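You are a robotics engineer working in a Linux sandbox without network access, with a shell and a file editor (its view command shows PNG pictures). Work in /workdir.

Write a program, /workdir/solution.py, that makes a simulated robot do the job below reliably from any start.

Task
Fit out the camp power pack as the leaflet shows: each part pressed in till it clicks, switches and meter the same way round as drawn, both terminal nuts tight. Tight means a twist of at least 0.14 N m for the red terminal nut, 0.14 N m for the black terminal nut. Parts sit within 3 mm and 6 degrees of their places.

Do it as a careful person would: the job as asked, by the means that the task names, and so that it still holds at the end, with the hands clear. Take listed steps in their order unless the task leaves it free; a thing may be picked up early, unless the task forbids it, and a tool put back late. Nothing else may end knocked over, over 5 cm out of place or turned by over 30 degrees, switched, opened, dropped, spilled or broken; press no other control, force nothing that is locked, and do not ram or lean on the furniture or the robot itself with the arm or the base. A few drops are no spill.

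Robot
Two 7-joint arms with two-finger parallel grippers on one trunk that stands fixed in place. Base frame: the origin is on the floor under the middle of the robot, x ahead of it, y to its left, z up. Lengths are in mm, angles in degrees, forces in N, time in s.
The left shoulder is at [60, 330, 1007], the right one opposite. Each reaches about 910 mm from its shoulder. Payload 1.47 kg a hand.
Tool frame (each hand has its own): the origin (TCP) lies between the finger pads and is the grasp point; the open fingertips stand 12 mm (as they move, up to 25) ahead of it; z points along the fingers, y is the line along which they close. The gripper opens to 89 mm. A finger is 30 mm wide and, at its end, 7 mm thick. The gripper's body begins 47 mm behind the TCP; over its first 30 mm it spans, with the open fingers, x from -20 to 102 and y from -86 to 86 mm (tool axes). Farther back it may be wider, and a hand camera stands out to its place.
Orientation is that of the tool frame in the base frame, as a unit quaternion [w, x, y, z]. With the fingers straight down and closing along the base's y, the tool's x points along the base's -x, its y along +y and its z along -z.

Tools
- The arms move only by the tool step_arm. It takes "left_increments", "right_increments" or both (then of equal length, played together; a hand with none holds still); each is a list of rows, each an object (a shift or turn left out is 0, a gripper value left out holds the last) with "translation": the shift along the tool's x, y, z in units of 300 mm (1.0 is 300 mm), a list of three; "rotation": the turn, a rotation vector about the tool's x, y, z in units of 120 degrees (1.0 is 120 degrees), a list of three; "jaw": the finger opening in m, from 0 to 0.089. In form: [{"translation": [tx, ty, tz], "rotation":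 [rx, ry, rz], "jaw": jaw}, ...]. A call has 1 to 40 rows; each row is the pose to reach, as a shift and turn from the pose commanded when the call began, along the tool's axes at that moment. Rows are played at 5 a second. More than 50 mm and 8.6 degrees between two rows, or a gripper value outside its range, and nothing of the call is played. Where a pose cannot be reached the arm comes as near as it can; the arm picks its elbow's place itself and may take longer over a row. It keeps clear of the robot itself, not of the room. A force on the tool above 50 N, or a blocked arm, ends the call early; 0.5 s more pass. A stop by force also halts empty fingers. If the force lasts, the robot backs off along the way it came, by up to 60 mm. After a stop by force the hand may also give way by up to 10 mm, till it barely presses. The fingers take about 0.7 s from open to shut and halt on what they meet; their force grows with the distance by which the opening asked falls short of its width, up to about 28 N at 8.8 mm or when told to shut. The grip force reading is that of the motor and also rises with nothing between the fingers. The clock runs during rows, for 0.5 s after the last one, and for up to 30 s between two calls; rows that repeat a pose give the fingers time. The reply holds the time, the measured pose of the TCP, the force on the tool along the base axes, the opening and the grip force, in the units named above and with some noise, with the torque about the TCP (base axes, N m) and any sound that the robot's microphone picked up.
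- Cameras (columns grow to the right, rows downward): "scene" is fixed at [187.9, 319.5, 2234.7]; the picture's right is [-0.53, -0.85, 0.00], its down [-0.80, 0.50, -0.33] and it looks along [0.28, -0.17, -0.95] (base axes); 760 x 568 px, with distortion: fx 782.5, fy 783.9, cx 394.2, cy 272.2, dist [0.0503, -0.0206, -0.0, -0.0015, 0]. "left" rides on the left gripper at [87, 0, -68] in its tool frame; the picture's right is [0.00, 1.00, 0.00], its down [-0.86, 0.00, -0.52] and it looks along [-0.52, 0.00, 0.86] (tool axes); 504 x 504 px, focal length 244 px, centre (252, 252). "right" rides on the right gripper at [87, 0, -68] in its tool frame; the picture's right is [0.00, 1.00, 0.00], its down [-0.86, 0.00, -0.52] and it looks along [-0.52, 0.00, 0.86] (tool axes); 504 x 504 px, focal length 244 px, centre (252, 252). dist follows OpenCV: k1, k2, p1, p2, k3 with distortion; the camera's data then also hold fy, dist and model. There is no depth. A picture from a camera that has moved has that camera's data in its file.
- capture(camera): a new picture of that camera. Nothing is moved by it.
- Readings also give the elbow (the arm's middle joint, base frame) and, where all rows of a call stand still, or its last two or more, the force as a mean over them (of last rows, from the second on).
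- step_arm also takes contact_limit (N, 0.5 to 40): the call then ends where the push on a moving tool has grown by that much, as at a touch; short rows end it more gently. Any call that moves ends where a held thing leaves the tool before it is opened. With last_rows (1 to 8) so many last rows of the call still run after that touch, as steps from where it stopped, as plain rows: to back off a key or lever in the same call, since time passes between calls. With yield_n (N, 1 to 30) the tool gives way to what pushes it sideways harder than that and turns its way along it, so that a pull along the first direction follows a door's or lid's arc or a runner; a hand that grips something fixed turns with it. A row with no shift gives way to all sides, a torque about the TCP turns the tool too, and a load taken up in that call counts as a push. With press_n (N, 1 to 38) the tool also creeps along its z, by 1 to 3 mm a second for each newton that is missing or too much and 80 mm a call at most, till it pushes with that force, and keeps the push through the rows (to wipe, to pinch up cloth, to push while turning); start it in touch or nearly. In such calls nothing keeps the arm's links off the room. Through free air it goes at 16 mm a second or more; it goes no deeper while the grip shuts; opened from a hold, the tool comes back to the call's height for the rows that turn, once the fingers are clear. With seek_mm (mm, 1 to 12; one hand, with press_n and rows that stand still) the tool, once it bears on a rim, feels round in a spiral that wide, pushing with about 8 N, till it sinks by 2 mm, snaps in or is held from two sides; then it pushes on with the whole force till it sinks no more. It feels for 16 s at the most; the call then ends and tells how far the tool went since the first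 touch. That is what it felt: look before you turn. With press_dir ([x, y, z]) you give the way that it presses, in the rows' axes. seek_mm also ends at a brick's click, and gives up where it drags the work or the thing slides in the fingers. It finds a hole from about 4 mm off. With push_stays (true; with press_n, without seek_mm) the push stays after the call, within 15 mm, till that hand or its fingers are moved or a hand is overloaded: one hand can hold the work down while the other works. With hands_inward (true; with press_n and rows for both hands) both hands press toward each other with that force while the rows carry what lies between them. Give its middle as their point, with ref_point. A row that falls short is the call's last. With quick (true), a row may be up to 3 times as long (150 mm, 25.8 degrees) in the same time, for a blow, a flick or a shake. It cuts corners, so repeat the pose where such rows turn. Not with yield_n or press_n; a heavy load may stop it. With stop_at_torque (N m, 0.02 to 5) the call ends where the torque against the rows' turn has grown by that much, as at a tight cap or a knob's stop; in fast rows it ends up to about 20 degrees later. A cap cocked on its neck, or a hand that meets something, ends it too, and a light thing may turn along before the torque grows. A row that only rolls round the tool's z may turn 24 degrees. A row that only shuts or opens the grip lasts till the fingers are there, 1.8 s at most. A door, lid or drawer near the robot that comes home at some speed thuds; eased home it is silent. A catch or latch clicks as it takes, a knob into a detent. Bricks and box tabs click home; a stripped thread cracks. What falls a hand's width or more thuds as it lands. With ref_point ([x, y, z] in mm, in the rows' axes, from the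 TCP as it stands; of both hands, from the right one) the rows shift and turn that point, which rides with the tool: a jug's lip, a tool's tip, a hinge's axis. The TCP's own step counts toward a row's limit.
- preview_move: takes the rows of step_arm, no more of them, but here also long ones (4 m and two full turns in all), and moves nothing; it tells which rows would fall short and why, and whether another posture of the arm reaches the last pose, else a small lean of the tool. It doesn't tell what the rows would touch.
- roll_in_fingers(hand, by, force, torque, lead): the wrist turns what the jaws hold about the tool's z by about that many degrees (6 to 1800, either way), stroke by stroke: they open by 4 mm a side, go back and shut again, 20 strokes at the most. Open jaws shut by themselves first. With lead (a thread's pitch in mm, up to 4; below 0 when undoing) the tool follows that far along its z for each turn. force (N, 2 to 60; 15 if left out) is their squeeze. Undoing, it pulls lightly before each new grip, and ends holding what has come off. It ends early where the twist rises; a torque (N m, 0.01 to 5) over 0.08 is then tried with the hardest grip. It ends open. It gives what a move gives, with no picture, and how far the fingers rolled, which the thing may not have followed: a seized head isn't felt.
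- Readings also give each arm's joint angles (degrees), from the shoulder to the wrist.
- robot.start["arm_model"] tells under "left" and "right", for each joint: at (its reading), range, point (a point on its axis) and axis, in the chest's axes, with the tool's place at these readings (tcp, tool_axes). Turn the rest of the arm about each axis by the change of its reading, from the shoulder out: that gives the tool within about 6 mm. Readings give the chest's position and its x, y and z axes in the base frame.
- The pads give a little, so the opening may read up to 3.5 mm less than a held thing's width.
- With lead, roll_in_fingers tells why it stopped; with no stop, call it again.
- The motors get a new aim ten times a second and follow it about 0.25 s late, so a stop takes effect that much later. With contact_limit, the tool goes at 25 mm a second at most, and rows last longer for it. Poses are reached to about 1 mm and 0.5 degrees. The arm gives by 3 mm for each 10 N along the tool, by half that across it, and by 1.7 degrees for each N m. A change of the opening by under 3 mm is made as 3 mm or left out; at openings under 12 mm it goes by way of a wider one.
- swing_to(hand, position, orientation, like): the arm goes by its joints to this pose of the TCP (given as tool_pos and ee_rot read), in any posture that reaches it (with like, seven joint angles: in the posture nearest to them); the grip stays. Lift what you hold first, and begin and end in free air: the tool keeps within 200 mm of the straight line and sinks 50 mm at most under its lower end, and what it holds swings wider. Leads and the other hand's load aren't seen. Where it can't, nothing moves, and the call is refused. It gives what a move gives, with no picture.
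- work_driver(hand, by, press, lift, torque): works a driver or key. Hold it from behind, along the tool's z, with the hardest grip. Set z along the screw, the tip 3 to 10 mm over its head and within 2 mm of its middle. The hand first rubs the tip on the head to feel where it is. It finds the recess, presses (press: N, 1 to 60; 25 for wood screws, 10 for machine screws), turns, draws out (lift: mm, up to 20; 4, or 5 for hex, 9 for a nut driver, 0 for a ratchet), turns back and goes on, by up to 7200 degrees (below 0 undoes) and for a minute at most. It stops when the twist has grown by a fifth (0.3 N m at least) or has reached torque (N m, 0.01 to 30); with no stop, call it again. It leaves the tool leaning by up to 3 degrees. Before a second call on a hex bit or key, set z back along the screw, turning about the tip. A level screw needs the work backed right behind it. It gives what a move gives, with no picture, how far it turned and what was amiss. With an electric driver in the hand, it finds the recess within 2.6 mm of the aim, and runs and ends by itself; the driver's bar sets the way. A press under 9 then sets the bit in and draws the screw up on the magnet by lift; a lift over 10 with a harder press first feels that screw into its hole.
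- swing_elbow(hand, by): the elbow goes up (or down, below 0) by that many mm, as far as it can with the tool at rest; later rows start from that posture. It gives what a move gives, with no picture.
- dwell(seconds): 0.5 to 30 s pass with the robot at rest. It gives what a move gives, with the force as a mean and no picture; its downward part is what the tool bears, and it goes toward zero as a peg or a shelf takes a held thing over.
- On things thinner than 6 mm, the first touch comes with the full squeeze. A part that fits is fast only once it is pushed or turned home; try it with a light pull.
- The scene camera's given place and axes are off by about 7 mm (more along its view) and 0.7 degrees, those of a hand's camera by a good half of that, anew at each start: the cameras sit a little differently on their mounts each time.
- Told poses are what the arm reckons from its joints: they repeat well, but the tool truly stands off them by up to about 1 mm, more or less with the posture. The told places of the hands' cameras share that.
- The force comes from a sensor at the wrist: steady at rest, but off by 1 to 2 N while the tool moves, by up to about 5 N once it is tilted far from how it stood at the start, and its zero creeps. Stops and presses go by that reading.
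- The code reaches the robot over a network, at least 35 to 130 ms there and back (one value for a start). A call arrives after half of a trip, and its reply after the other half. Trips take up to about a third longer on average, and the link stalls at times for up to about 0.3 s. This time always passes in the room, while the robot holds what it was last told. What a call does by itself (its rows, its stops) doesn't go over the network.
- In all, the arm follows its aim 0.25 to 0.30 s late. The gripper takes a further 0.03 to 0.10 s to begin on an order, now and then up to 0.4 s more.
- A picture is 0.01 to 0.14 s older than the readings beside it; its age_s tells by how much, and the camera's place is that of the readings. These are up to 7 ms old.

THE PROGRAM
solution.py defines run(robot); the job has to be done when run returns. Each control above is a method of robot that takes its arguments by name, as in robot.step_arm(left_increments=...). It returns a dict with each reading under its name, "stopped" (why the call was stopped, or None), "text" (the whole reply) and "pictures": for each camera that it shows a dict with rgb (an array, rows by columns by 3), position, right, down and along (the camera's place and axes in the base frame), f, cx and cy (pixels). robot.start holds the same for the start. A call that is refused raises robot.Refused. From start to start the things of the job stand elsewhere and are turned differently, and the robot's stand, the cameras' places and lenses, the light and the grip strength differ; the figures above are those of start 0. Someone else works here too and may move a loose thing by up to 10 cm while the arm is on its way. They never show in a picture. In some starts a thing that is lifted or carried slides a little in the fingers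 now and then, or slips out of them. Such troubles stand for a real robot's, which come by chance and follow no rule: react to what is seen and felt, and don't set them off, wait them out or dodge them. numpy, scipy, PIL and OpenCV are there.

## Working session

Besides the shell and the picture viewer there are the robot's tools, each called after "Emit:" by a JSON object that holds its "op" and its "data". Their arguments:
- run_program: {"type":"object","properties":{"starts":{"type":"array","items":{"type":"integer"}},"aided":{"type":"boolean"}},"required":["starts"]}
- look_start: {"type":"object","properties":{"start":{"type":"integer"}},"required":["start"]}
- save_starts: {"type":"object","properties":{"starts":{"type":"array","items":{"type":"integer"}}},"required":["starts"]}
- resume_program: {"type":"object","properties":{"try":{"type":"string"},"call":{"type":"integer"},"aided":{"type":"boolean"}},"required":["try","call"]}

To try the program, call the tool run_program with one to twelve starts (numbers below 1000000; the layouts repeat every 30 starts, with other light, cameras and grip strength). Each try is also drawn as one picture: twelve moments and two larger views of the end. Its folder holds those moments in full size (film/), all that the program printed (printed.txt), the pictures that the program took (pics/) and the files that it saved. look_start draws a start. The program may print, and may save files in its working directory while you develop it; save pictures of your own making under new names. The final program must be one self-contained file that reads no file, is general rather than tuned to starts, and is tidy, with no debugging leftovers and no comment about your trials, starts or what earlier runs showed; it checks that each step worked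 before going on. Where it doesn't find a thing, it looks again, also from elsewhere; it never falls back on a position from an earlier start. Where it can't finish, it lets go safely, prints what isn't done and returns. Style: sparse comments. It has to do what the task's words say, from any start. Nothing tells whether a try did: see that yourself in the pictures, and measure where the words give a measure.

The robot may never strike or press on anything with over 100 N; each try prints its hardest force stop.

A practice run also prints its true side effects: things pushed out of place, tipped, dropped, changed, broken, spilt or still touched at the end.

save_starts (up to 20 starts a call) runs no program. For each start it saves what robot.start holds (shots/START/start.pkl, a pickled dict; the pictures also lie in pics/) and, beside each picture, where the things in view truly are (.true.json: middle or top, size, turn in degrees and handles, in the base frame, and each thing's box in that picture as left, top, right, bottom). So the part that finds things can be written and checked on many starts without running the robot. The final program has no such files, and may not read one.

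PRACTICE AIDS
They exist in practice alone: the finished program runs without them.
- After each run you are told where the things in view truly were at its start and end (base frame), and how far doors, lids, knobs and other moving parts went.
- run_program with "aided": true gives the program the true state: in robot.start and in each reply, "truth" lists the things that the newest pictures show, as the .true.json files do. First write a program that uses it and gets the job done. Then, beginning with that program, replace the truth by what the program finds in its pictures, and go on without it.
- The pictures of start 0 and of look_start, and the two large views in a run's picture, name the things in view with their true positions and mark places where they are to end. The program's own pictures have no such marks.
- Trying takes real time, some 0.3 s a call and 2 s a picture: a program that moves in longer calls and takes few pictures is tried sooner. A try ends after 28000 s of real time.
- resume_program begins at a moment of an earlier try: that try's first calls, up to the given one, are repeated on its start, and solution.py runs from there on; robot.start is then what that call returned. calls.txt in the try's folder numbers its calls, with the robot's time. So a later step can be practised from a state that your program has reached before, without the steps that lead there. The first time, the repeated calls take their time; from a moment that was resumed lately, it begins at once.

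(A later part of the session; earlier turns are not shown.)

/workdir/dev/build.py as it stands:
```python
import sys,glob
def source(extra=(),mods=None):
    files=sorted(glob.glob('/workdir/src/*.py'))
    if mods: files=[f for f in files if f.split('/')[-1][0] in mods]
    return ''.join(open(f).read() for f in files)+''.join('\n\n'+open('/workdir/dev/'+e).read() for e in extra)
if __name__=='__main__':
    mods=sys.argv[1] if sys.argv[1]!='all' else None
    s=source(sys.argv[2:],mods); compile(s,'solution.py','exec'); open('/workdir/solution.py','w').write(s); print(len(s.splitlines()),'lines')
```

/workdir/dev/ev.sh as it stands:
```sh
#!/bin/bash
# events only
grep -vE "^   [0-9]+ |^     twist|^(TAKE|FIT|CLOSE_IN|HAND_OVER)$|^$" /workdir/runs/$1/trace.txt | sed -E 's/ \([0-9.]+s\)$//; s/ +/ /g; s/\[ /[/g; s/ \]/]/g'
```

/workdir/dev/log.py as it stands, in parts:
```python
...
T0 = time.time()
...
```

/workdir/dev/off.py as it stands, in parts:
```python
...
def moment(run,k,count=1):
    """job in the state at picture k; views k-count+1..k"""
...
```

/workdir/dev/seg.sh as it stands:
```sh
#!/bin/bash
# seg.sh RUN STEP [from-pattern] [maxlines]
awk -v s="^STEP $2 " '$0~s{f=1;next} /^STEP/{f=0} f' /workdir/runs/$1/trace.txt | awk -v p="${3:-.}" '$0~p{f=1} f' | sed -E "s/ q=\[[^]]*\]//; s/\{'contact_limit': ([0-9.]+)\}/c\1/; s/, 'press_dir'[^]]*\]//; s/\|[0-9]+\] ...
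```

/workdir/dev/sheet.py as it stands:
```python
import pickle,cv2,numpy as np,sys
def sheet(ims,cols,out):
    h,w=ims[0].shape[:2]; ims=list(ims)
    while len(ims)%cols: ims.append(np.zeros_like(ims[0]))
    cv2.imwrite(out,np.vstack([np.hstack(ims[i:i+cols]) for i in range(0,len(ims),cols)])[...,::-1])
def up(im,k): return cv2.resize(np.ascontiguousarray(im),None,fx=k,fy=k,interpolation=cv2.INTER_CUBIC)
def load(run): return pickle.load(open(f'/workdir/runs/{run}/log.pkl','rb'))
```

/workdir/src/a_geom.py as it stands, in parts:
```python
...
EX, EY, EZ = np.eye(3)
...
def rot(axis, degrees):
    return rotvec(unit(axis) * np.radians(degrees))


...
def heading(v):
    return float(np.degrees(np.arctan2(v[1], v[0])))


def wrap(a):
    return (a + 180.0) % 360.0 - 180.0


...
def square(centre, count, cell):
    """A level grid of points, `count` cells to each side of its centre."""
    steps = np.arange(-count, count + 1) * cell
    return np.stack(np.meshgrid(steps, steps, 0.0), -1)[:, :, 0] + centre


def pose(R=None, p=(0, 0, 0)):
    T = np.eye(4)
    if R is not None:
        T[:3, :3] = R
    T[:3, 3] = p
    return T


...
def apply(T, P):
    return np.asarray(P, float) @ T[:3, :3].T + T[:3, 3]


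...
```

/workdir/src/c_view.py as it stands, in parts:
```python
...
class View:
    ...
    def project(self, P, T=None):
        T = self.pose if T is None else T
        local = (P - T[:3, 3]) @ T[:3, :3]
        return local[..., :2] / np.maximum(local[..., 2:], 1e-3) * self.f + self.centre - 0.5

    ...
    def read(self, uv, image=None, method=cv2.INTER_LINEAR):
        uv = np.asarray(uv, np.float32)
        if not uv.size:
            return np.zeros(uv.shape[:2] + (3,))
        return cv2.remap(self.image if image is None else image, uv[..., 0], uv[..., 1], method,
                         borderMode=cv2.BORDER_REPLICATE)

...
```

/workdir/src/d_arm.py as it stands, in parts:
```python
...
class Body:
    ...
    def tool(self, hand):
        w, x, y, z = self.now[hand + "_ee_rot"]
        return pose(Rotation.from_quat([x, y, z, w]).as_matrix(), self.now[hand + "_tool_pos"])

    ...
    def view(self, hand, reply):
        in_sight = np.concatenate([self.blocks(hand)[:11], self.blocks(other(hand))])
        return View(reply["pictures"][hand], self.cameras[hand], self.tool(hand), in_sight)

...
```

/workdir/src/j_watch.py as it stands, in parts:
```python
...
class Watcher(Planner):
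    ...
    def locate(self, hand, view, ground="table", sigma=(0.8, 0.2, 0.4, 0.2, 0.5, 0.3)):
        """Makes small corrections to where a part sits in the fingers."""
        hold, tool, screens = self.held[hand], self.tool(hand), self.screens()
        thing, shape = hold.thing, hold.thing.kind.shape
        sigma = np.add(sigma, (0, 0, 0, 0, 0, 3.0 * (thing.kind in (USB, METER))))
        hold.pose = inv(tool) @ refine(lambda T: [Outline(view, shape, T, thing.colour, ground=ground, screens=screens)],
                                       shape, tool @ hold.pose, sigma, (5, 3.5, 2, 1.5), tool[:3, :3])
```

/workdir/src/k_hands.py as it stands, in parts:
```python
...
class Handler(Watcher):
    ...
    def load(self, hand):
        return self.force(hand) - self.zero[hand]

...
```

View /tmp/o.png

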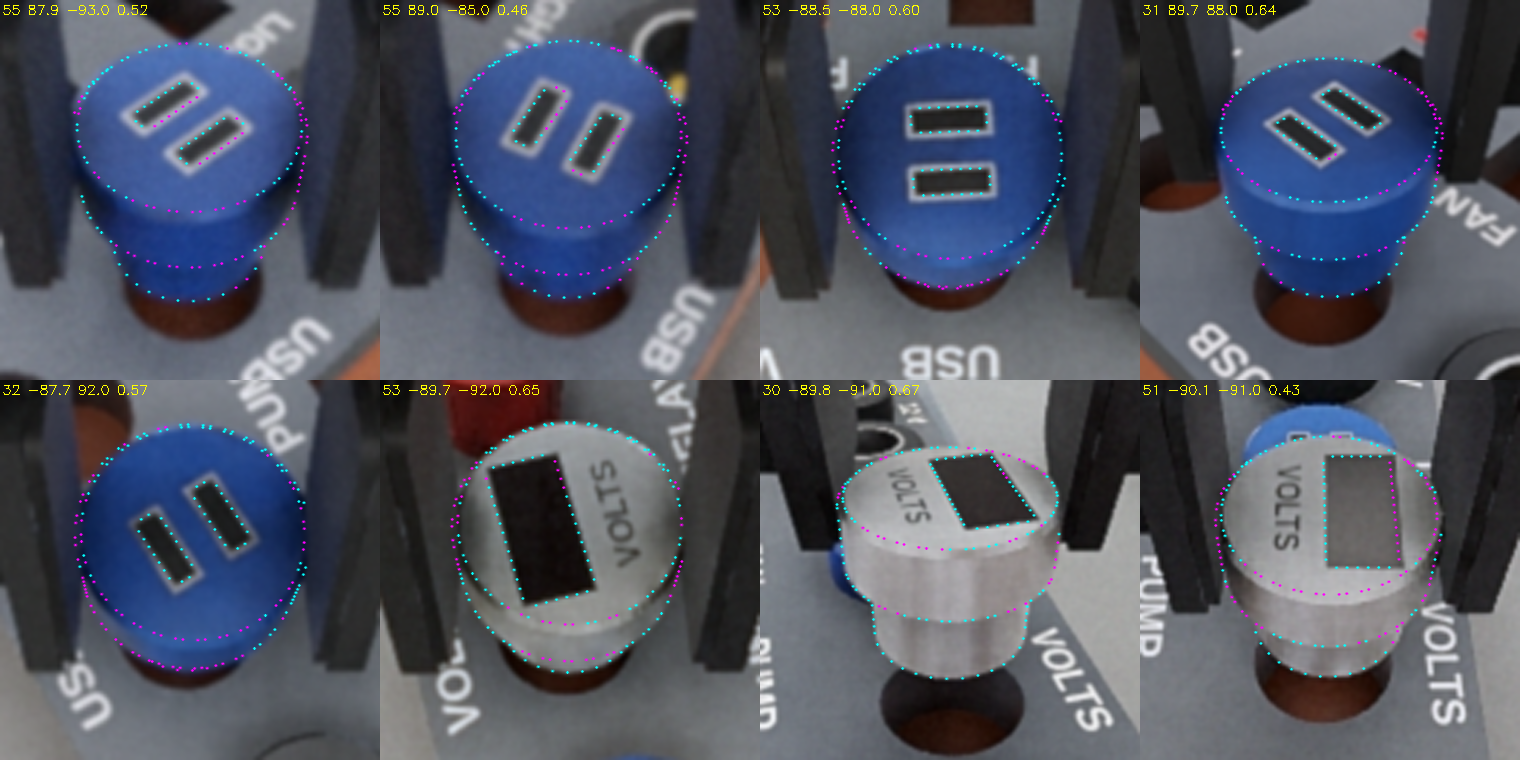

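```bash
cd /workdir/dev; export OMP_NUM_THREADS=1 OPENBLAS_NUM_THREADS=1; cat > t_yaw3.py <<'EOF'
from off import *
def marks_turn(view,T,span=15):
    turns=np.arange(-span,span+.1,0.25); P=square((0,0,29.0),60,0.25)
    w=np.clip((15.5-np.linalg.norm(P[...,:2],axis=2))/2,0,1)
    sc=[]
    for a in turns:
        im=view.read(view.project(apply(T@pose(rot(EZ,a)),P))).mean(2)
        g0,g1=np.gradient(im)
        sc.append((((g0*w).sum(1))**2).sum()+(((g1*w).sum(0))**2).sum())
    sc=np.array(sc); return turns[sc.argmax()], sc.max()/sc.min()
E=[]
for run in sorted(glob.glob('/workdir/runs/02[0-9]_*')):
    run=run.split('/')[-1]
    try: L,S=[pickle.load(open(f'/workdir/runs/{run}/{f}.pkl','rb')) for f in ('log','states')]
    except Exception: continue
    for k,(hand,pic,now) in enumerate(L):
        s=S.get(k)
        if not s or hand not in s['held'] or 'truth' not in now: continue
        th=s['held'][hand][0]
        if th[0] not in ('USB outlet','volt meter'): continue
        tr=[t for t in now['truth'] if ('usb' if th[0][0]=='U' else 'meter') in t['name']]
        if not tr: continue
        m,(v,)=moment(run,k); T0=m.tool(hand)@m.held[hand].pose
        if T0[2,2]<.95: continue
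        m.locate(hand,v,'face'); T1=m.tool(hand)@m.held[hand].pose
        a,r=marks_turn(v,T0)
        e=lambda y: wrap(2*(y-tr[0]['yaw']))/2
        E.append((e(heading(T0[:3,0])),e(heading(T1[:3,0])),e(heading(T0[:3,0])+a)))
        print(run,k,th[0],np.round(E[-1],1),round(r,2))
E=np.array(E); print(E.std(0),np.abs(E).max(0))
EOF
sed -n '/^def square/,/^$/p' ../src/a_geom.py; python t_yaw3.py 2>&1 | tail -50
```

```text
def square(centre, count, cell):
    """A level grid of points, `count` cells to each side of its centre."""
    steps = np.arange(-count, count + 1) * cell
    return np.stack(np.meshgrid(steps, steps, 0.0), -1)[:, :, 0] + centre

029_start30 36 USB outlet [ 0.5 -2.1  0.2] 6.89
029_start30 38 volt meter [1.  1.2 0.5] 4.75
029_start31 42 USB outlet [ 2.1  1.7 -0.4] 7.28
029_start31 44 volt meter [-0.1 -0.7 -0.6] 3.88
029_start32 110 USB outlet [-1.9  0.3  0.6] 5.28
029_start32 112 volt meter [-0.6 -0.8 -0.1] 3.29
029_start33 85 USB outlet [0.3 0.4 0.1] 9.72
029_start33 87 volt meter [-0.3 -0.5 -0.8] 5.09
029_start35 31 USB outlet [-0.7 -0.1 -0.4] 8.77
029_start35 37 USB outlet [-2.7 -0.3  0. ] 9.86
029_start35 40 USB outlet [-1.  -0.6 -0.7] 7.88
029_start35 42 volt meter [-0.1 -0.2 -0.6] 4.89
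029_start35 48 volt meter [-0.7 -1.2 -0.2] 4.66
029_start36 31 USB outlet [ 0.8  0.4 -0.2] 9.71
029_start36 33 volt meter [-1.1 -0.9 -0.1] 5.19
029_start51 31 USB outlet [-1.  -0.8 -0.3] 7.84
029_start51 33 volt meter [ 0.8 -0.9 -0.9] 6.12
029_start51 39 volt meter [ 0.2 -0.4 -0.3] 5.31
029_start51 42 volt meter [0.7 0.9 0.4] 5.56
029_start53 46 USB outlet [-2.3 -0.5 -0.1] 8.96
029_start53 48 volt meter [1.6 2.3 0.1] 4.4
029_start54 35 USB outlet [-0.   2.3 -0.5] 4.88
029_start54 37 volt meter [-0.3  1.  -0.3] 3.46
029_start55 31 USB outlet [3.  0.9 0.5] 6.02
029_start55 37 USB outlet [-4.8 -6.  -0.1] 7.75
029_start55 39 volt meter [-0.8 -0.8 -0.1] 4.76
[1.55 1.56 0.4 ] [4.84 5.96 0.91]
```

```bash
cd /workdir/dev; ./seg.sh 029_start51 5 "picture #42" 36 150; cat ../src/d_arm.py | sed -n 95,182p
```

```text
370 picture #42 left
PACK 0.81 [ 0.2 -0. 0.4] [-0. 0. -0.1] 
LOCATE 0 [-0.5 -0.6 -0.3] [-0.1 -0.1 -0.3]
371 [713] l p=[523.2 179.3 875.4] f=[-0.1 -0.3 -0.7] o=36.0/28.0 
372 [714] l c4.0 p=[523.2 180.2 867.4] f=[-0.7 0.4 -0.5] o=36.0/27.7 TOUCH 
373 [715] l p=[522.2 180.3 864.8] f=[2.9 -0.5 -1.0] o=36.0/27.8 
374 [717] l c4.0 p=[522.3 180.7 853.7] f=[1.4 -0.4 0.5] o=36.0/27.9 TOUCH 
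375 [718] l p=[522.3 180.5 853.6] f=[2.8 0.3 5.3] o=36.0/27.9 
PRESSED False 6N h=0.4 
376 [719] l p=[522.3 180.6 853.6] f=[1.2 -0.7 10.2] o=36.0/27.9 
377 [721] l p=[522.5 180.5 853.5] f=[-0.5 0.1 13.8] o=36.0/28.0 
378 [722] l p=[522.5 180.4 853.5] f=[0.3 -0.4 17.6] o=36.0/27.8 
379 [723] l p=[522.5 180.5 853.4] f=[0.7 -0.7 20.4] o=36.0/28.2 
380 [724] l p=[522.8 180.5 853.4] f=[0.8 -0.7 23.6] o=36.0/28.7 
381 [726] l p=[522.9 180.0 853.2] f=[-0.4 0.7 26.7] o=36.0/28.0 
382 [727] l p=[522.9 180.1 853.1] f=[-0.3 -0.5 27.9] o=36.0/28.1 
PRESSED False 29N h=-0.1 
SEATED True False err [-0.1 -0.4 -0.5] [ 0. -0.3 0.4] F=29 
383 [728] l p=[522.6 180.1 853.4] f=[0.7 -0.1 3.6] o=36.0/27.6 
384 [729] l p=[523.5 180.7 854.0] f=[-1.1 -0.9 -1.1] o=36.0/28.6 
385 [730] l p=[524.2 180.5 854.3] f=[0.1 0.0 -0.6] o=44.9/0.2 
386 [732] l p=[523.7 180.5 904.2] f=[0.3 -0.3 -0.8] o=44.9/0.1 
PUSH_HOME
387 [733] l p=[523.8 180.5 904.5] f=[0.5 -0.4 -0.9] o=0.0/20.0 
388 [734] l p=[523.8 180.7 878.7] f=[0.3 -0.1 -0.5] o=0.0/19.7 
389 [736] l c4.0 p=[523.9 181.1 862.4] f=[0.4 0.3 1.4] o=0.0/20.4 TOUCH 
390 [737] l p=[524.4 181.2 862.3] f=[1.0 -0.9 8.5] o=0.0/22.1 
391 [738] l p=[524.4 181.0 862.2] f=[-0.1 0.8 19.3] o=0.0/22.0 
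392 [740] l p=[524.4 181.1 861.8] f=[0.5 0.2 23.0] o=0.0/22.1 
393 [741] l p=[524.2 181.5 861.2] f=[0.2 0.3 29.1] o=0.0/22.2 heard: snap
PRESSED True 30N 
394 [742] l p=[524.3 181.5 861.3] f=[0.7 -0.3 3.3] o=0.0/22.4 
395 [743] l p=[524.3 181.4 861.4] f=[0.4 -0.4 -0.1] o=0.0/19.5 
396 [744] l p=[523.6 181.6 901.4] f=[0.2 -0.2 -0.2] o=0.0/19.5 
        """Postures for tool poses, and the strain of each (infinite where out of reach)."""
        T = np.asarray(T).reshape(-1, 4, 4)
        if not len(T):
            return np.zeros((0, 7)), np.zeros(0)
        q = self.seed(T) if seed is None else np.array(np.broadcast_to(seed, (len(T), 7)), float)
        for k in range(24):
            now, points, axes = self.forward(q)
            miss = np.c_[(T[:, :3, 3] - now[:, :3, 3]) / 300,
                         Rotation.from_matrix(T[:, :3, :3] @ now[:, :3, :3].transpose(0, 2, 1)).as_rotvec()]
            J = np.concatenate([np.cross(axes, now[:, None, :3, 3] - points) / 300, axes], 2)
            ease = -np.radians(q) * (0, 0, 0.5, 0, 0.2, 0, 0) * (k < 16 and seed is None)
            square = J.transpose(0, 2, 1) @ J + 0.002 * np.eye(6)
            step = ease + (J @ np.linalg.solve(square, (miss - (ease[:, None] @ J)[:, 0])[..., None]))[..., 0]
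            q += np.degrees(step) * np.minimum(1, 0.4 / (np.abs(step).max(1, keepdims=True) + 1e-9))
            q[:, 3] = np.maximum(q[:, 3], 27)
            if seed is None:
                q[:, 6] = wrap(q[:, 6])
        spare = np.minimum(q - self.limits[0], self.limits[1] - q).min(1)
        strain = (np.maximum(0, 25 - spare) / 12 + np.maximum(0, 62 - q[:, 3]) / 12 + 3 * ramp(self.apart(T), 330, 250)
                  + np.maximum(0, 25 - q[:, 5]) / 15 + np.abs(q[:, 4]) / 90 + np.abs(q[:, 6]) / 400)
        reached = (np.linalg.norm(miss, axis=1) < 0.003) & (spare > 5) & (q[:, 3] > 32) & (np.abs(q[:, 0]) < 125)
        return q, np.where(reached & (self.apart(T) > 250), strain, np.inf)


class Body:
    """The robot and its latest readings."""

    def __init__(self, robot):
        self.robot, self.now = robot, dict(robot.start)
        chest = np.array(robot.start["chest position"])
        self.arms = {h: Arm(robot.start["arm_model"][h], chest) for h in HANDS}
        self.cameras = {h: Camera() for h in HANDS}
        self.clicked = False

    def call(self, name, **arguments):
        reply = getattr(self.robot, name)(**arguments)
        self.now.update(reply)
        self.clicked |= bool(re.search(r"heard:.*(snap|click)", reply.get("text", "")))
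        return reply

    def tool(self, hand):
        w, x, y, z = self.now[hand + "_ee_rot"]
        return pose(Rotation.from_quat([x, y, z, w]).as_matrix(), self.now[hand + "_tool_pos"])

    def joints(self, hand):
        return np.array(self.now[hand + "_joint angles"], float)

    def opening(self, hand):
        return float(self.now[hand + "_opening"])

    def force(self, hand):
        return np.array(self.now[hand + "_ft_force"], float)

    def blocks(self, hand):
        return np.concatenate([moved(hand_blocks(self.opening(hand)), self.tool(hand)),
                               self.arms[hand].links(self.joints(hand)[None])[0]])

    def play(self, hand, poses, jaw=None, hold=0, **options):
        """Takes the tool through poses, one a row, counted from where it is now."""
        back = inv(self.tool(hand))
        grip = {} if jaw is None else {"jaw": float(np.clip(jaw, 0, WIDE_OPEN)) / 1000}
        rows = [dict(translation=((back @ T)[:3, 3] / 300).tolist(),
                     rotation=(turn_of((back @ T)[:3, :3]) / 120).tolist(), **grip) for T in poses]
        return self.call("step_arm", **{hand + "_increments": rows + rows[-1:] * hold}, **options)

    def line(self, hand, goal, speed=200.0, hold=0, **options):
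        """Moves the tool straight to a pose."""
        start = self.tool(hand)
        distance, turn = gap(start, goal)
        count = int(np.clip(np.ceil(max(distance / speed * 5, turn / 8)), 1, 40 - hold))
        return self.play(hand, [blend(start, goal, k / count) for k in range(1, count + 1)], hold=hold, **options)

    def jaws(self, hand, opening):
        row = {"jaw": float(np.clip(opening, 0, WIDE_OPEN)) / 1000}
        return self.call("step_arm", **{hand + "_increments": [row, row]})

    def swing(self, hand, goal, q):
        x, y, z, w = Rotation.from_matrix(goal[:3, :3]).as_quat().tolist()
        return self.call("swing_to", hand=hand, position=goal[:3, 3].tolist(), orientation=[w, x, y, z],
                         like=[float(a) for a in q])

    def view(self, hand, reply):
        in_sight = np.concatenate([self.blocks(hand)[:11], self.blocks(other(hand))])
        return View(reply["pictures"][hand], self.cameras[hand], self.tool(hand), in_sight)

    def picture(self, hand):
        self.call("dwell", seconds=0.5)
        return self.view(hand, self.call("capture", camera=hand))
```

```bash
cd /workdir/dev; ./ev.sh 029_start33 | grep -vE "^(PRESSED|PACK|LOCATE|LOW|CONFIRM |LOOK_AT|SEATED True True|LAY_DOWN|SLIDE$)" | cut -c1-170 | awk '/^STEP 1[2-9]/{f=1} f' | head -120
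```

```text
STEP 12 yellow fuse call 984 t=1652
PLAN 3.4 yellow fuse left at [496. 548. 744.] lean 0 w29 o43 snug=True to None
CONFIRM* yellow fuse True fit 0.82 moved [-0.7 -0.6] 0.1
SEEK True
STEP 13 yellow fuse call 1032 t=1723
PLAN 3.2 yellow fuse left at [625. 475. 744.] lean 0 w29 o43 snug=True to None
CONFIRM* yellow fuse True fit 0.82 moved [0.8 0.3] 0.0
SLID [0.6 0. 1.8] 6
TROUBLE in fit: the yellow fuse slid in the fingers
RECOVER
PULL_OUT True
SET_ASIDE
SLID [-0.4 0. 3.2] 6
CONFIRM* yellow fuse True fit 0.89 moved [-0.6 -0.5] 0.3
PLAN 1.2 yellow fuse right at [461. -257. 757.] lean 0 w9 o23 snug=True to None
CONFIRM* yellow fuse True fit 0.89 moved [0. -0.2] 0.0
TROUBLE in hand_over: there is no way to hand over the yellow fuse
RECOVER
SET_ASIDE
TROUBLE in set_aside: there is no room for the yellow fuse
SET_ASIDE
TROUBLE in set_aside: there is no room for the yellow fuse
SET_ASIDE
TROUBLE in set_aside: there is no room for the yellow fuse
DISCOVER 8 
STOCK missing []
DISCOVER 8 
STOCK missing []
TROUBLE in close_in: the yellow fuse is not to be seen
TROUBLE in step: the yellow fuse is not to be seen
GAVE UP Traceback (most recent call last):
 File "solution.py", line 2768, in _go_on
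 _job_step(self, *a)
 ~~~~~~~~~^^^^^^^^^^
 File "solution.py", line 2641, in outer
 out = inner(self, *a, **k)
 File "solution.py", line 2487, in step
 self.bring(kind, colour)
 ~~~~~~~~~~^^^^^^^^^^^^^^
 File "solution.py", line 2524, in bring
 hand = self.fetch(kind, colour)
 File "solution.py", line 2122, in fetch
 plan = self.close_in(kind, colour)
 File "solution.py", line 2641, in outer
 out = inner(self, *a, **k)
 File "solution.py", line 2087, in close_in
 things = self.candidates(kind, colour)
 File "solution.py", line 1975, in candidates
 raise Lost(f"the {colour} {kind.name} is not to be seen")
<run_path>.Lost: the yellow fuse is not to be seen
RECOVER
SET_ASIDE
TROUBLE in set_aside: there is no room for the yellow fuse
SET_ASIDE
TROUBLE in set_aside: there is no room for the yellow fuse
SET_ASIDE
TROUBLE in set_aside: there is no room for the yellow fuse
STEP 14 green fuse call 1161 t=1897
PLAN 2.9 green fuse left at [580. 292. 744.] lean 0 w29 o43 snug=True to None
CONFIRM* green fuse True fit 0.72 moved [-0.6 -0.3] 0.1
SEEK True
STEP 15 orange fuse call 1210 t=1976
PLAN 3.0 orange fuse left at [664. 354. 744.] lean 0 w29 o43 snug=True to None
CONFIRM* orange fuse True fit 0.83 moved [-0. 0.5] 0.4
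SEEK True
STEP 16 red fuse call 1262 t=2052
PLAN 7.7 red fuse left at [653. 222. 744.] lean 10 w29 o43 snug=True to [637. 287. 744.]
CONFIRM* red fuse True fit 0.87 moved [0.2 -0.1] 0.5
CONFIRM* red fuse True fit 0.80 moved [-0.1 0.9] 0.4
PLAN 3.0 red fuse left at [654. 289. 744.] lean 0 w29 o43 snug=True to None
CONFIRM* red fuse True fit 0.83 moved [-0.4 -0.1] 0.3
SEEK True
STEP 17 blue fuse call 1330 t=2153
PLAN 4.1 blue fuse left at [378. 331. 744.] lean 0 w29 o43 snug=True to None
CONFIRM* blue fuse True fit 0.79 moved [-0.5 0.3] 0.1
FAULT face [71. -82. 112.]
TROUBLE in fit: the blue fuse slipped out of the fingers
RECOVER
GATHER [('blue fuse', array([473., -72., 936.]))]
FIND_PACK_AGAIN
DISCOVER 1 ['blue fuse [522. -69.] 0.63']
PLAN 9.9 blue fuse right at [522. -69. 829.] lean 20 w29 o36 snug=True to [507. -289. 744.]
CONFIRM* blue fuse True fit 0.75 moved [0.4 -0.2] 0.0
CONFIRM* blue fuse True fit 0.80 moved [1. -0.5] 0.3
PLAN 3.4 blue fuse right at [525. -291. 744.] lean 0 w29 o43 snug=True to None
CONFIRM* blue fuse True fit 0.78 moved [-0.5 -0.1] 0.1
SEEK True
STEP 18 clear cover call 1445 t=2328
PLAN 13.9 clear cover left SLIDE drag [702. 31. 752.] by [0. 160. -0.]
CONFIRM* clear cover True fit 0.42 moved [-0.1 1.9] 0.1
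PLAN 13.9 clear cover left SLIDE drag [702. 33. 752.] by [0. 160. -0.]
CONFIRM* clear cover True fit 0.19 moved [-0.1 -0.2] 0.5
PLAN 1.4 clear cover left at [702. 192. 752.] lean 6 w42 o56 snug=True to None
CONFIRM* clear cover True fit 0.21 moved [0.7 -0.9] 1.4
TROUBLE in fit: the clear cover slipped out of the fingers
RECOVER
GATHER [('clear cover', array([703., 192., 920.]))]
FIND_PACK_AGAIN
DISCOVER 1 ['clear cover [704. 186.] 0.32']
PLAN 1.9 clear cover left at [704. 186. 752.] lean 12 w42 o56 snug=True to None
CONFIRM* clear cover True fit 0.24 moved [0. 0.8] 0.4
TROUBLE in take: the clear cover slipped out of the fingers
RECOVER
PULL_OUT True
GATHER [('clear cover', array([703., 192., 822.]))]
FIND_PACK_AGAIN
DISCOVER 1 ['clear cover [708. 187.] 0.27']
PLAN 1.8 clear cover left at [708. 187. 752.] lean 6 w42 o56 snug=True to None
CONFIRM* clear cover True fit 0.21 moved [-0.5 -0.2] 0.5
TROUBLE in take: the clear cover slipped out of the fingers
RECOVER
PULL_OUT True
GATHER [('clear cover', array([707., 189., 820.]))]
FIND_PACK_AGAIN
DISCOVER 1 ['clear cover [713. 189.] 0.25']
PLAN 1.5 clear cover left at [713. 189. 752.] lean 6 w42 o56 snug=True to None
CONFIRM* clear cover True fit 0.21 moved [-0.6 0.4] 0.5
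SLID [-2.5 0. 1.8] 12
TROUBLE in fit: the clear cover slid in the fingers
RECOVER
```

```bash
cd /workdir; cat src/i_plan.py
```

```text
# ---------------------------------------------------------------- planning

STAND_OFF = 75.0
PLAY = (14.0, 7.0)

# The cover, held near one end, serves as a stick to push things out from behind the pack.
STICK = Grasp(pose(tool_axes(180, 46), (70, 0, 14)) @ shift(z=-tip(42)), 42.0, 1.0)


def mouth(kind):
    """Height of a part's origin over the face where it first meets its place."""
    return {NUT: 17.0, COVER: 17.0}.get(kind, 0.0)


class Planner(Mover):
    """Chooses hands, grasps and the way from the table to a place on the pack."""

    def __init__(self, robot):
        super().__init__(robot)
        self.site, self.known, self.stick_hand = None, {}, None

    def aim_at(self, x, y):
        self.site, self.known, self.balked = shift(x, y), {}, {hand: [] for hand in HANDS}

    def remembered(self, key, work):
            self.known[key] = work()

    def rate(self, hand, poses, openings, skip=None, margin=0.0, back=STAND_OFF):
        """Costs of tool poses that are come at along the fingers, and the postures that far back."""
        arm, poses = self.arms[hand], np.asarray(poses)
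        q, cost = np.zeros((len(poses), 7)), np.full(len(poses), np.inf)
        k = np.flatnonzero(np.linalg.norm(poses[:, :3, 3] - 200 * poses[:, :3, 2] - arm.shoulder, axis=1) < 780)
        q[k], cost[k] = arm.solve(poses[k])
        k = np.flatnonzero(np.isfinite(cost))
        if len(k):
            links = arm.links(q[k])
            q[k], strain = arm.solve(poses[k] @ shift(z=-back), q[k])
            openings = np.broadcast_to(openings, len(poses))[k]
            hands = moved(np.array([hand_blocks(round(o, 1), back) for o in openings]), poses[k])
            tips = clearance(hands[:, :4], self.world.obstacles(skip, TABLE - 20), 15 + margin) - margin - 1
            rest = clearance(np.concatenate([hands[:, 4:], links], 1), self.world.obstacles(skip), 30 + margin) - margin - 3
            cost[k] = np.where((tips > 0) & (rest > 0), np.maximum(cost[k], strain) + 2 * np.exp(-np.abs(tips) / 2.5)
                               + 2 * np.exp(-np.abs(rest) / 6), np.inf)
        for T in self.balked[hand]:
            alike = np.einsum("nij,ij->n", poses[:, :3, :3], T[:3, :3]) > 2.9
            cost += (0.7 + 2.3 * alike) * (np.linalg.norm(poses[:, :2, 3] - T[:2, 3], axis=1) < 70)
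        return q, cost

    def detour(self, hand, poses):
        """A cost for leaving the hand's present pose."""
        return np.array([min(3.0, d / 25 + a / 15) for d, a in (gap(self.tool(hand), T) for T in poses)])

    def seating(self, hand, kind, grasps, widths, short=0.0):
        """Postures, costs and strokes for fitting a part held in each of these ways, each way round."""
        seats = self.world.pack @ self.site @ shift(z=short - kind.sink) @ symmetries(kind)
        poses = np.array([seats @ G for G in grasps]).reshape(-1, 4, 4)
        q, cost = self.rate(hand, poses, np.repeat(widths, len(seats)) + 9, back=kind.sink + mouth(kind) + 15)
        q, cost = q.reshape(len(grasps), -1, 7), cost.reshape(len(grasps), -1)
        strokes = self.strokes(q, cost) if kind is NUT else np.full(cost.shape, np.inf)
        return q, cost + np.where(strokes >= 45, 150 / np.maximum(strokes, 1), np.inf), strokes

    @staticmethod
    def strokes(q, cost):
        """How far the hand can turn clockwise from each way round."""
        free = (cost < cost.min(1, keepdims=True) + 2.0)
        free = free & np.roll(free, 1, 1) & (np.abs(q - np.roll(q, 1, 1)).max(2) < 30)
        return 15 * np.cumprod([np.roll(free, k, 1) for k in range(16)], 0).sum(0)

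    def head_costs(self, hand, kind):
        """The cost of fitting a part with each head grasp."""
        grasps = head_grasps(kind)
        return self.remembered((hand, kind), lambda: [g.cost for g in grasps] + self.seating(
            hand, kind, [g.pose for g in grasps], [g.width for g in grasps])[1].min(1))

    def station(self, grasps, openings):
        """Where a part passes best between hands at these poses in its frame: cost, pose, postures."""
        a, b = (grasps[h][:3, 2] for h in HANDS)
        if not 30 < angle(a, b) < 165:
            return np.inf, None, None
        frame = np.column_stack([unit(np.cross(b - a, -a - b)), unit(b - a), unit(-a - b)]).T
        spots, drop = self.remembered("stations", self.stations)
        turns = [rot(EZ, yaw) @ rot(EY, pitch) @ frame for yaw in (0, 30, -30) for pitch in (0, -20)]
        X = np.array([pose(R, spot) for spot in spots for R in turns])
        cost, q = np.repeat(drop, len(turns)), {}
        for hand in HANDS:
            k = np.flatnonzero(np.isfinite(cost))
            q[hand] = np.zeros((len(X), 7))
            q[hand][k], more = self.rate(hand, X[k] @ grasps[hand], openings[hand], margin=22)
            cost[k] += more
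        for k in np.argsort(cost)[:10]:
            if np.isfinite(cost[k]):
                arms = {h: self.arms[h].links(q[h][k][None]) for h in HANDS}
                if clearance(arms["left"], arms["right"][0])[0] > 40:
                    return cost[k], X[k], {h: q[h][k] for h in HANDS}
        return np.inf, None, None

    def stations(self):
        """Spots for a handover, and a cost for the fall that a part could take from each."""
        spots = np.array(list(itertools.product(range(300, 620, 75), range(-280, 281, 80), (835, 885, 940))), float)
        spots = spots[(self.world.within(spots) > 70) & (clearance(
            np.array([[block(p - 30, p + 30)] for p in spots]), self.world.obstacles()) > 22)]
        over_pack = np.all(np.abs(apply(inv(self.world.pack), spots)[:, :2]) < (190, 130), axis=1)
        cost = (spots[:, 2] - 835) / 120 + 0.6 * over_pack + np.abs(spots[:, 1]) / 600
        order = np.argsort(cost)
        order = np.r_[order[~over_pack[order]][:24], order[over_pack[order]][:8]]
        return spots[order], cost[order]

    def passing(self, giver, kind, grasp, width, stay=False):
        """The best way to hand over a part held at `grasp`: cost, the taker's grasp, pose, postures."""
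        taker = other(giver)
        heads = [g.turned(S) for g in head_grasps(kind) for S in symmetries(kind)]
        cost = np.repeat(self.head_costs(taker, kind), kind.turns or 24)
        reaching = moved(np.array([hand_blocks(round(g.width + 12, 1), 40.0) for g in heads]),
                         np.array([g.pose for g in heads]))
        apart = clearance(reaching, moved(hand_blocks(round(width + 8, 1), 40.0), grasp), 15.0)
        cost = np.where(apart > 0.3, cost + 3 * np.exp(-np.abs(apart) / 3), np.inf)
        if stay:
            X = self.tool(giver) @ inv(grasp)
            poses = np.array([X @ g.pose for g in heads])
            here = cost + self.detour(taker, poses @ shift(z=-STAND_OFF))
            k = np.argmin(here)
            if here[k] < cost.min() + 2.5 and np.isfinite(self.arms[taker].solve(poses[k], self.joints(taker))[1][0]):
                return here[k], heads[k], X, None
        best = (np.inf, None, None, None)
        for k in np.argsort(cost)[:5]:
            if cost[k] + 2 < best[0]:
                more, X, q = self.station({giver: grasp, taker: heads[k].pose},
                                          {giver: width + 8, taker: heads[k].width + 12})
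                if cost[k] + more < best[0]:
                    best = (cost[k] + more, heads[k], X, q)
        return best

    def leads(self, hand, thing, every_way=True):
        """Grasps of a resting part that lead on to its place, each with a function for the cost of the rest."""
        kind = thing.kind
        if self.stick_hand:
            return [(STICK.turned(S), lambda: 1.0) for S in symmetries(kind) if hand == self.stick_hand]
        if thing.pose[2, 2] > 0.9:
            return [(g.turned(S), lambda cost=cost: cost) for g, cost in zip(head_grasps(kind), self.head_costs(hand, kind))
                    for S in symmetries(kind)[:None if every_way else 1] if np.isfinite(cost)]
        if not np.isfinite(self.head_costs(other(hand), kind).min()):
            return []
        return [(g, lambda g=g: g.cost + self.remembered((hand, g), lambda: self.passing(hand, kind, g.pose, g.width)[0]) / 2)
                for g in table_grasps(kind, thing.rest, True)]

    def picks(self, hand, thing, grasps, stay):
        """For each grasp: the cost of taking the thing so, the opening to come with and the posture."""
        poses = np.array([thing.pose @ g.pose for g in grasps])
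        widths = np.array([g.width for g in grasps])
        q, cost = self.rate(hand, np.repeat(poses, 2, 0), (widths[:, None] + PLAY).ravel())
        narrow = cost.reshape(-1, 2).argmin(1)
        k = 2 * np.arange(len(grasps)) + narrow
        eyes = (poses @ shift(z=-STAND_OFF) @ LENS)[:, :3, 3]
        slant = np.degrees(np.arccos(unit(eyes - thing.middle)[:, 2]))
        blind = first_hit(moved(PACK.blocks[:1], self.world.pack), thing.middle, eyes - thing.middle) < 1
        cost = cost[k] + ramp(slant, 35, 70) * 1.5 + 1.5 * blind
        if stay:
            cost = cost + (self.detour(hand, poses @ shift(z=-STAND_OFF)) if hand == stay else 3.0)
        return cost, widths + np.array(PLAY)[narrow], q[k]

    def direct_plan(self, thing, stay=None):
        """The best pick from which a part goes on to its place without being put down."""
        options = []
        for hand in HANDS:
            leads = self.leads(hand, thing)
            if leads:
                costs, openings, q = self.picks(hand, thing, [g for g, _ in leads], stay)
                options += [(Plan(cost, thing, hand, g, opening, posture), then)
                            for cost, (g, then), opening, posture in zip(costs, leads, openings, q) if np.isfinite(cost)]
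        best = Plan(np.inf)
        for plan, then in sorted(options, key=lambda option: option[0].cost + option[0].grasp.cost):
            if plan.cost + plan.grasp.cost + 1.5 * (thing.pose[2, 2] < 0.9) < best.cost:
                plan.cost += then()
                best = min(best, plan, key=by_cost)
        return best

    def any_picks(self, thing, stay=None):
        """For each hand, its best few ways to lift a thing at all."""
        loose = loose_grasps(thing.kind, thing.rest)
        found = {hand: [] for hand in HANDS}
        for grasps in [table_grasps(thing.kind, thing.rest, False)] + [loose[k:k + 500] for k in range(0, len(loose), 500)]:
            best = min([p.cost for plans in found.values() for p in plans], default=np.inf)
            for hand in HANDS if grasps and min(g.cost for g in grasps) + 1.5 < best else ():
                found[hand] += [Plan(cost + g.cost, thing, hand, g, opening, q)
                                for g, cost, opening, q in zip(grasps, *self.picks(hand, thing, grasps, stay)) if cost < np.inf]
        return {hand: sorted(plans, key=by_cost)[:6] for hand, plans in found.items() if plans}

    def far_from(self, hand, spots):
        """A cost for working at spots far from a shoulder, or right under it."""
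        reach = np.linalg.norm((spots - self.arms[hand].shoulder)[:, :2], axis=1)
        return 3 * ramp(reach, 620, 790) + 9 * ramp(reach, 760, 850) + 3 * ramp(reach, 320, 200)

    def free_spots(self, thing):
        """Spots on the table with room for a thing, and a cost for each."""
        spots = apply(self.world.pack, square((0, -158, 0), 20, 32.0).reshape(-1, 3)) * (1, 1, 0) + TABLE * EZ
        inside = self.world.within(spots)
        spots, inside = spots[inside > 40], inside[inside > 40]
        room = clearance(np.array([[block(p + (-20, -20, 2), p + (20, 20, 30))] for p in spots]),
                         self.world.obstacles(thing, TABLE - 100), 100.0)
        wanted = 25 + thing.kind.radius * (1.0 if thing.kind is not COVER else 0.6)
        cost = 2 * ramp(room, wanted, 15) + ramp(inside, 90, 40) + np.linalg.norm(spots - thing.middle, axis=1) / 500
        return spots[room > 15], cost[room > 15]

    def berths(self, thing, rest, spots, cost):
        """Resting poses at the cheapest of some spots, turned every way, and their costs."""
        order = np.argsort(cost)[:16]
        poses = np.array([pose(rot(EZ, yaw), spots[k]) @ rest for k in order for yaw in range(0, 360, 30)])
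        blocks = moved(thing.kind.shape.blocks, poses)
        inside = self.world.within(block_corners(blocks[:, 0]).reshape(-1, 3)).reshape(len(poses), -1).min(1)
        free = (inside > 15) & (clearance(blocks, self.world.obstacles(thing, TABLE - 100)) > 14)
        return poses[free], np.repeat(cost[order], 12)[free]

    def shift_plan(self, thing, stay=None, aside=None):
        """The best way to put a thing down elsewhere: where it can be taken on from, or away from a spot."""
        starts, upright = self.any_picks(thing, stay), thing.pose[2, 2] > 0.9
        spots, cost = self.free_spots(thing)
        if not starts or not len(spots):
            return Plan(np.inf)
        onward = {None: []}
        if aside is None:
            cost = cost + 9 * ramp(np.linalg.norm(spots - thing.middle, axis=1), 60, 30) * (not upright)
            for hand in HANDS:
                leads = [(then(), g) for g, then in self.leads(hand, thing, upright and thing.kind.turns) if g.cost < 2.2 or upright]
                onward[hand] = sorted((lead for lead in leads if lead[0] < np.inf), key=lambda lead: lead[0])[:4]
        else:
            cost = cost + 9 * ramp(np.linalg.norm(spots - aside, axis=1), 150, 100)
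        best = Plan(np.inf)
        for (hand, plans), (then, leads) in itertools.product(starts.items(), onward.items()):
            if then and not leads:
                continue
            reach = self.far_from(hand, spots) + (self.far_from(then, spots) if then else self.far_from(other(hand), spots) / 4)
            poses, after = self.berths(thing, thing.kind.rests[thing.rest], spots, cost + reach / 2)
            if not len(poses):
                continue
            if then:
                after = after + np.min([more + self.rate(then, poses @ g.pose, g.width + PLAY[0], thing)[1] for more, g in leads], 0)
            elif aside is None:
                after = after + 14.0
            order = np.argsort(after)[:60]
            for plan in plans:
                if plan.cost + after[order[0]] + 2 < best.cost:
                    total = plan.cost + after[order] + 2 + 0.7 * self.rate(
                        hand, poses[order] @ plan.grasp.pose, plan.grasp.width + PLAY[0], thing)[1]
                    if total.min() < best.cost:
                        best = Plan(total.min(), thing, hand, plan.grasp, plan.opening, plan.q, poses[order[np.argmin(total)]])
        return best

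    def clearing_plan(self, thing):
        """The best way to take away a neighbour that keeps the fingers from a thing."""
        best = Plan(np.inf)
        for near in self.world.loose():
            apart = clearance(thing.blocks()[None], near.blocks())[0]
            if near is not thing and near.kind not in (RACK, BLOCK) and apart < 40:
                self.world.things.remove(near)
                freed = [plans[0].cost for plans in self.any_picks(thing).values()]
                self.world.things.append(near)
                plan = self.shift_plan(near, aside=thing.middle)
                plan.cost += min(freed, default=30.0 + apart) + 4
                best = min(best, plan, key=by_cost)
        return best

    def havens(self, thing):
        """Straight moves that bring a thing to where it can be lifted, each with a cost."""
        world, moves, costs = self.world, [], []
        firm = world.obstacles([t for t in world.loose() if t.kind not in (RACK, BLOCK)], TABLE - 100)
        for turn in range(0, 360, 15):
            steps = np.outer(np.arange(0, 301, 20), world.pack[:3, :3] @ rot(EZ, turn) @ EX)
            blocks = moved(thing.blocks(), [shift(*step) for step in steps])
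            room, company = clearance(blocks, firm), clearance(blocks, world.obstacles(thing, TABLE - 100))
            free = np.cumprod((room > min(room[0], 10) - 1) & (world.within(thing.middle + steps) > 45))
            crowded = np.maximum.accumulate(company < min(company[0], 8) - 1)
            chosen = [k for k in range(2, len(steps), 2) if free[k]]
            moves += list(steps[chosen])
            costs += list(chosen * np.array(0.15) + 5 * crowded[chosen])
        if not moves:
            return []
        sides = heading(thing.pose[:3, 0]) + (np.array([-12, 0, 12]) if thing.kind is COVER else np.arange(0, 180, 30))
        probes = np.array([pose(tool_axes(side + back, lean), (0, 0, 7 + lean / 4)) @ shift(z=-tip(40))
                           for side in sides for back in (0, 180) for lean in (0, 18, 32)])
        spots = np.array([shift(*(thing.middle + move)[:2], TABLE) for move in moves])
        ease = np.min([self.rate(hand, (spots[:, None] @ probes).reshape(-1, 4, 4), 50, thing)[1] for hand in HANDS], 0)
        ease = ease.reshape(len(moves), len(sides), -1).min(2)
        costs = costs + np.minimum(ease, 9).mean(1)
        return [(costs[k], moves[k]) for k in np.argsort(costs) if np.isfinite(ease[k]).sum() >= 2]

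    @staticmethod
    def drag_poses(thing, way):
        """Poses in which the shut fingers bear on a thing's flat top, and their costs."""
        P = np.vstack(thing.bodies())
        top = P[P[:, 2] > P[:, 2].max() - 0.3]
        if len(top) < 4 or np.linalg.svd(top - top.mean(0))[1][1] < 5 * np.sqrt(len(top)):
            return np.zeros((0, 4, 4)), np.zeros(0)
        spot = top.mean(0) + 50 * (thing.kind is COVER) * (way @ thing.pose[:3, 0]) * thing.pose[:3, 0]
        turns = [tool_axes(side, lean) for side in range(0, 360, 30) for lean in (0, 15, 26, 36, 46, -15, -26, -36)]
        poses = np.array([pose(R, spot - lowest(hand_blocks(0.0)[:2], R)) for R in turns])
        return poses, 1.5 * (1 + poses[:, 2, 2])

    @staticmethod
    def push_poses(thing, way, stick):
        """Poses in which a flat side of the shut fingers or of the stick stands behind a thing, and their costs."""
        if stick:
            end = apply(inv(STICK.pose), corners((-95, -21, 0), (-95, 21, 24)))
        else:
            end = corners((-15, -7, tip(0)), (15, 7, tip(0)))
        across, poses, costs = np.cross(EZ, way), [], []
        behind = ((np.vstack(thing.bodies()) - thing.middle) @ way).min()
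        tilts = (0, 7, -7, 13, -13, 20, -20) + (30, -30) * (not stick)
        for turn, tilt, room in itertools.product(range(0, 360, 90), tilts, (9, 4)):
            R = rot(way, tilt) @ tool_axes(heading(way) + turn, -44 * stick)
            P = end @ R.T
            spot = thing.middle + way * (behind - room - (P @ way).max()) - across * (P @ across).mean()
            poses.append(pose(R, (*spot[:2], TABLE + 2.5 - P[:, 2].min())))
            costs.append((42 - np.ptp(P @ across)) / 7 + (tilt / 16) ** 2 + 9 - room)
        return np.array(poses), np.array(costs)

    def stick_cost(self, hand):
        covers = [t for t in self.world.loose() if t.kind is COVER]
        self.stick_hand = hand
        cost = self.plan(covers).cost if covers else np.inf
        self.stick_hand = None
        return cost + 1

    def slide_plan(self, thing):
        """The best way to move a thing that cannot be lifted along the table."""
        best, obstacles = Plan(np.inf), self.world.obstacles(thing, TABLE - 20)
        stick, havens = moved(COVER.shape.blocks, inv(STICK.pose)), self.havens(thing)[:40]
        means = ["drag"] if thing.kind is COVER else ["drag", "push", "stick"]
        for by, hand in itertools.product(means, HANDS):
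            base = 12 + (self.stick_cost(hand) if by == "stick" and havens else 0)
            for cost, move in havens:
                if base + cost >= best.cost:
                    break
                starts, total = self.drag_poses(thing, unit(move)) if by == "drag" else self.push_poses(thing, unit(move), by == "stick")
                total, worst = total + base + cost, np.zeros(len(starts))
                for share in (0, 1, 0.5, 0.25, 0.75):
                    k = np.flatnonzero(total + worst < best.cost)
                    if len(k):
                        poses = shift(*(share * move)) @ starts[k]
                        rated = self.rate(hand, poses, STICK.width * (by == "stick"), thing, back=20)[1]
                        if by == "stick":
                            rated[clearance(moved(stick, poses), obstacles) < 3] = np.inf
                        worst[k] = np.maximum(worst[k], rated)
                total += worst
                if len(total) and total.min() < best.cost:
                    best = Slide(total.min(), thing, hand, by, starts[np.argmin(total)], move)
        return best

    def plan(self, things, stay=None):
        """The next move that brings one of these parts nearer to its place."""
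        best = min((self.direct_plan(t, stay) for t in things), key=by_cost)
        if best.cost > 7.5:
            best = min([best] + [self.shift_plan(t, stay) for t in things], key=by_cost)
        if best.cost > 17:
            best = min([best] + [way(t) for t in things for way in (self.clearing_plan, self.slide_plan)], key=by_cost)
        if not np.isfinite(best.cost) and not self.stick_hand:
            near = [t for t in self.world.loose() if t not in things and t.kind not in (RACK, BLOCK, COVER)
                    and np.linalg.norm(t.middle - things[0].middle) < 130]
            best = min([best] + [self.slide_plan(t) for t in near], key=by_cost)
        return best


def by_cost(plan):
    return plan.cost


class Plan:
    """A pick; with a target, the thing is only to be put down there."""

    def __init__(self, cost, thing=None, hand=None, grasp=None, opening=None, q=None, target=None):
        self.cost, self.thing, self.hand, self.grasp = cost, thing, hand, grasp
        self.opening, self.q, self.target = opening, q, target

    @property
    def pose(self):
        return self.thing.pose @ self.grasp.pose


class Slide:
    """A move of a thing along the table, by a tool that starts at a pose."""

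    def __init__(self, cost, thing, hand, means, start, move):
        self.cost, self.thing, self.hand = cost, thing, hand
        self.means, self.start, self.move = means, start, move
```

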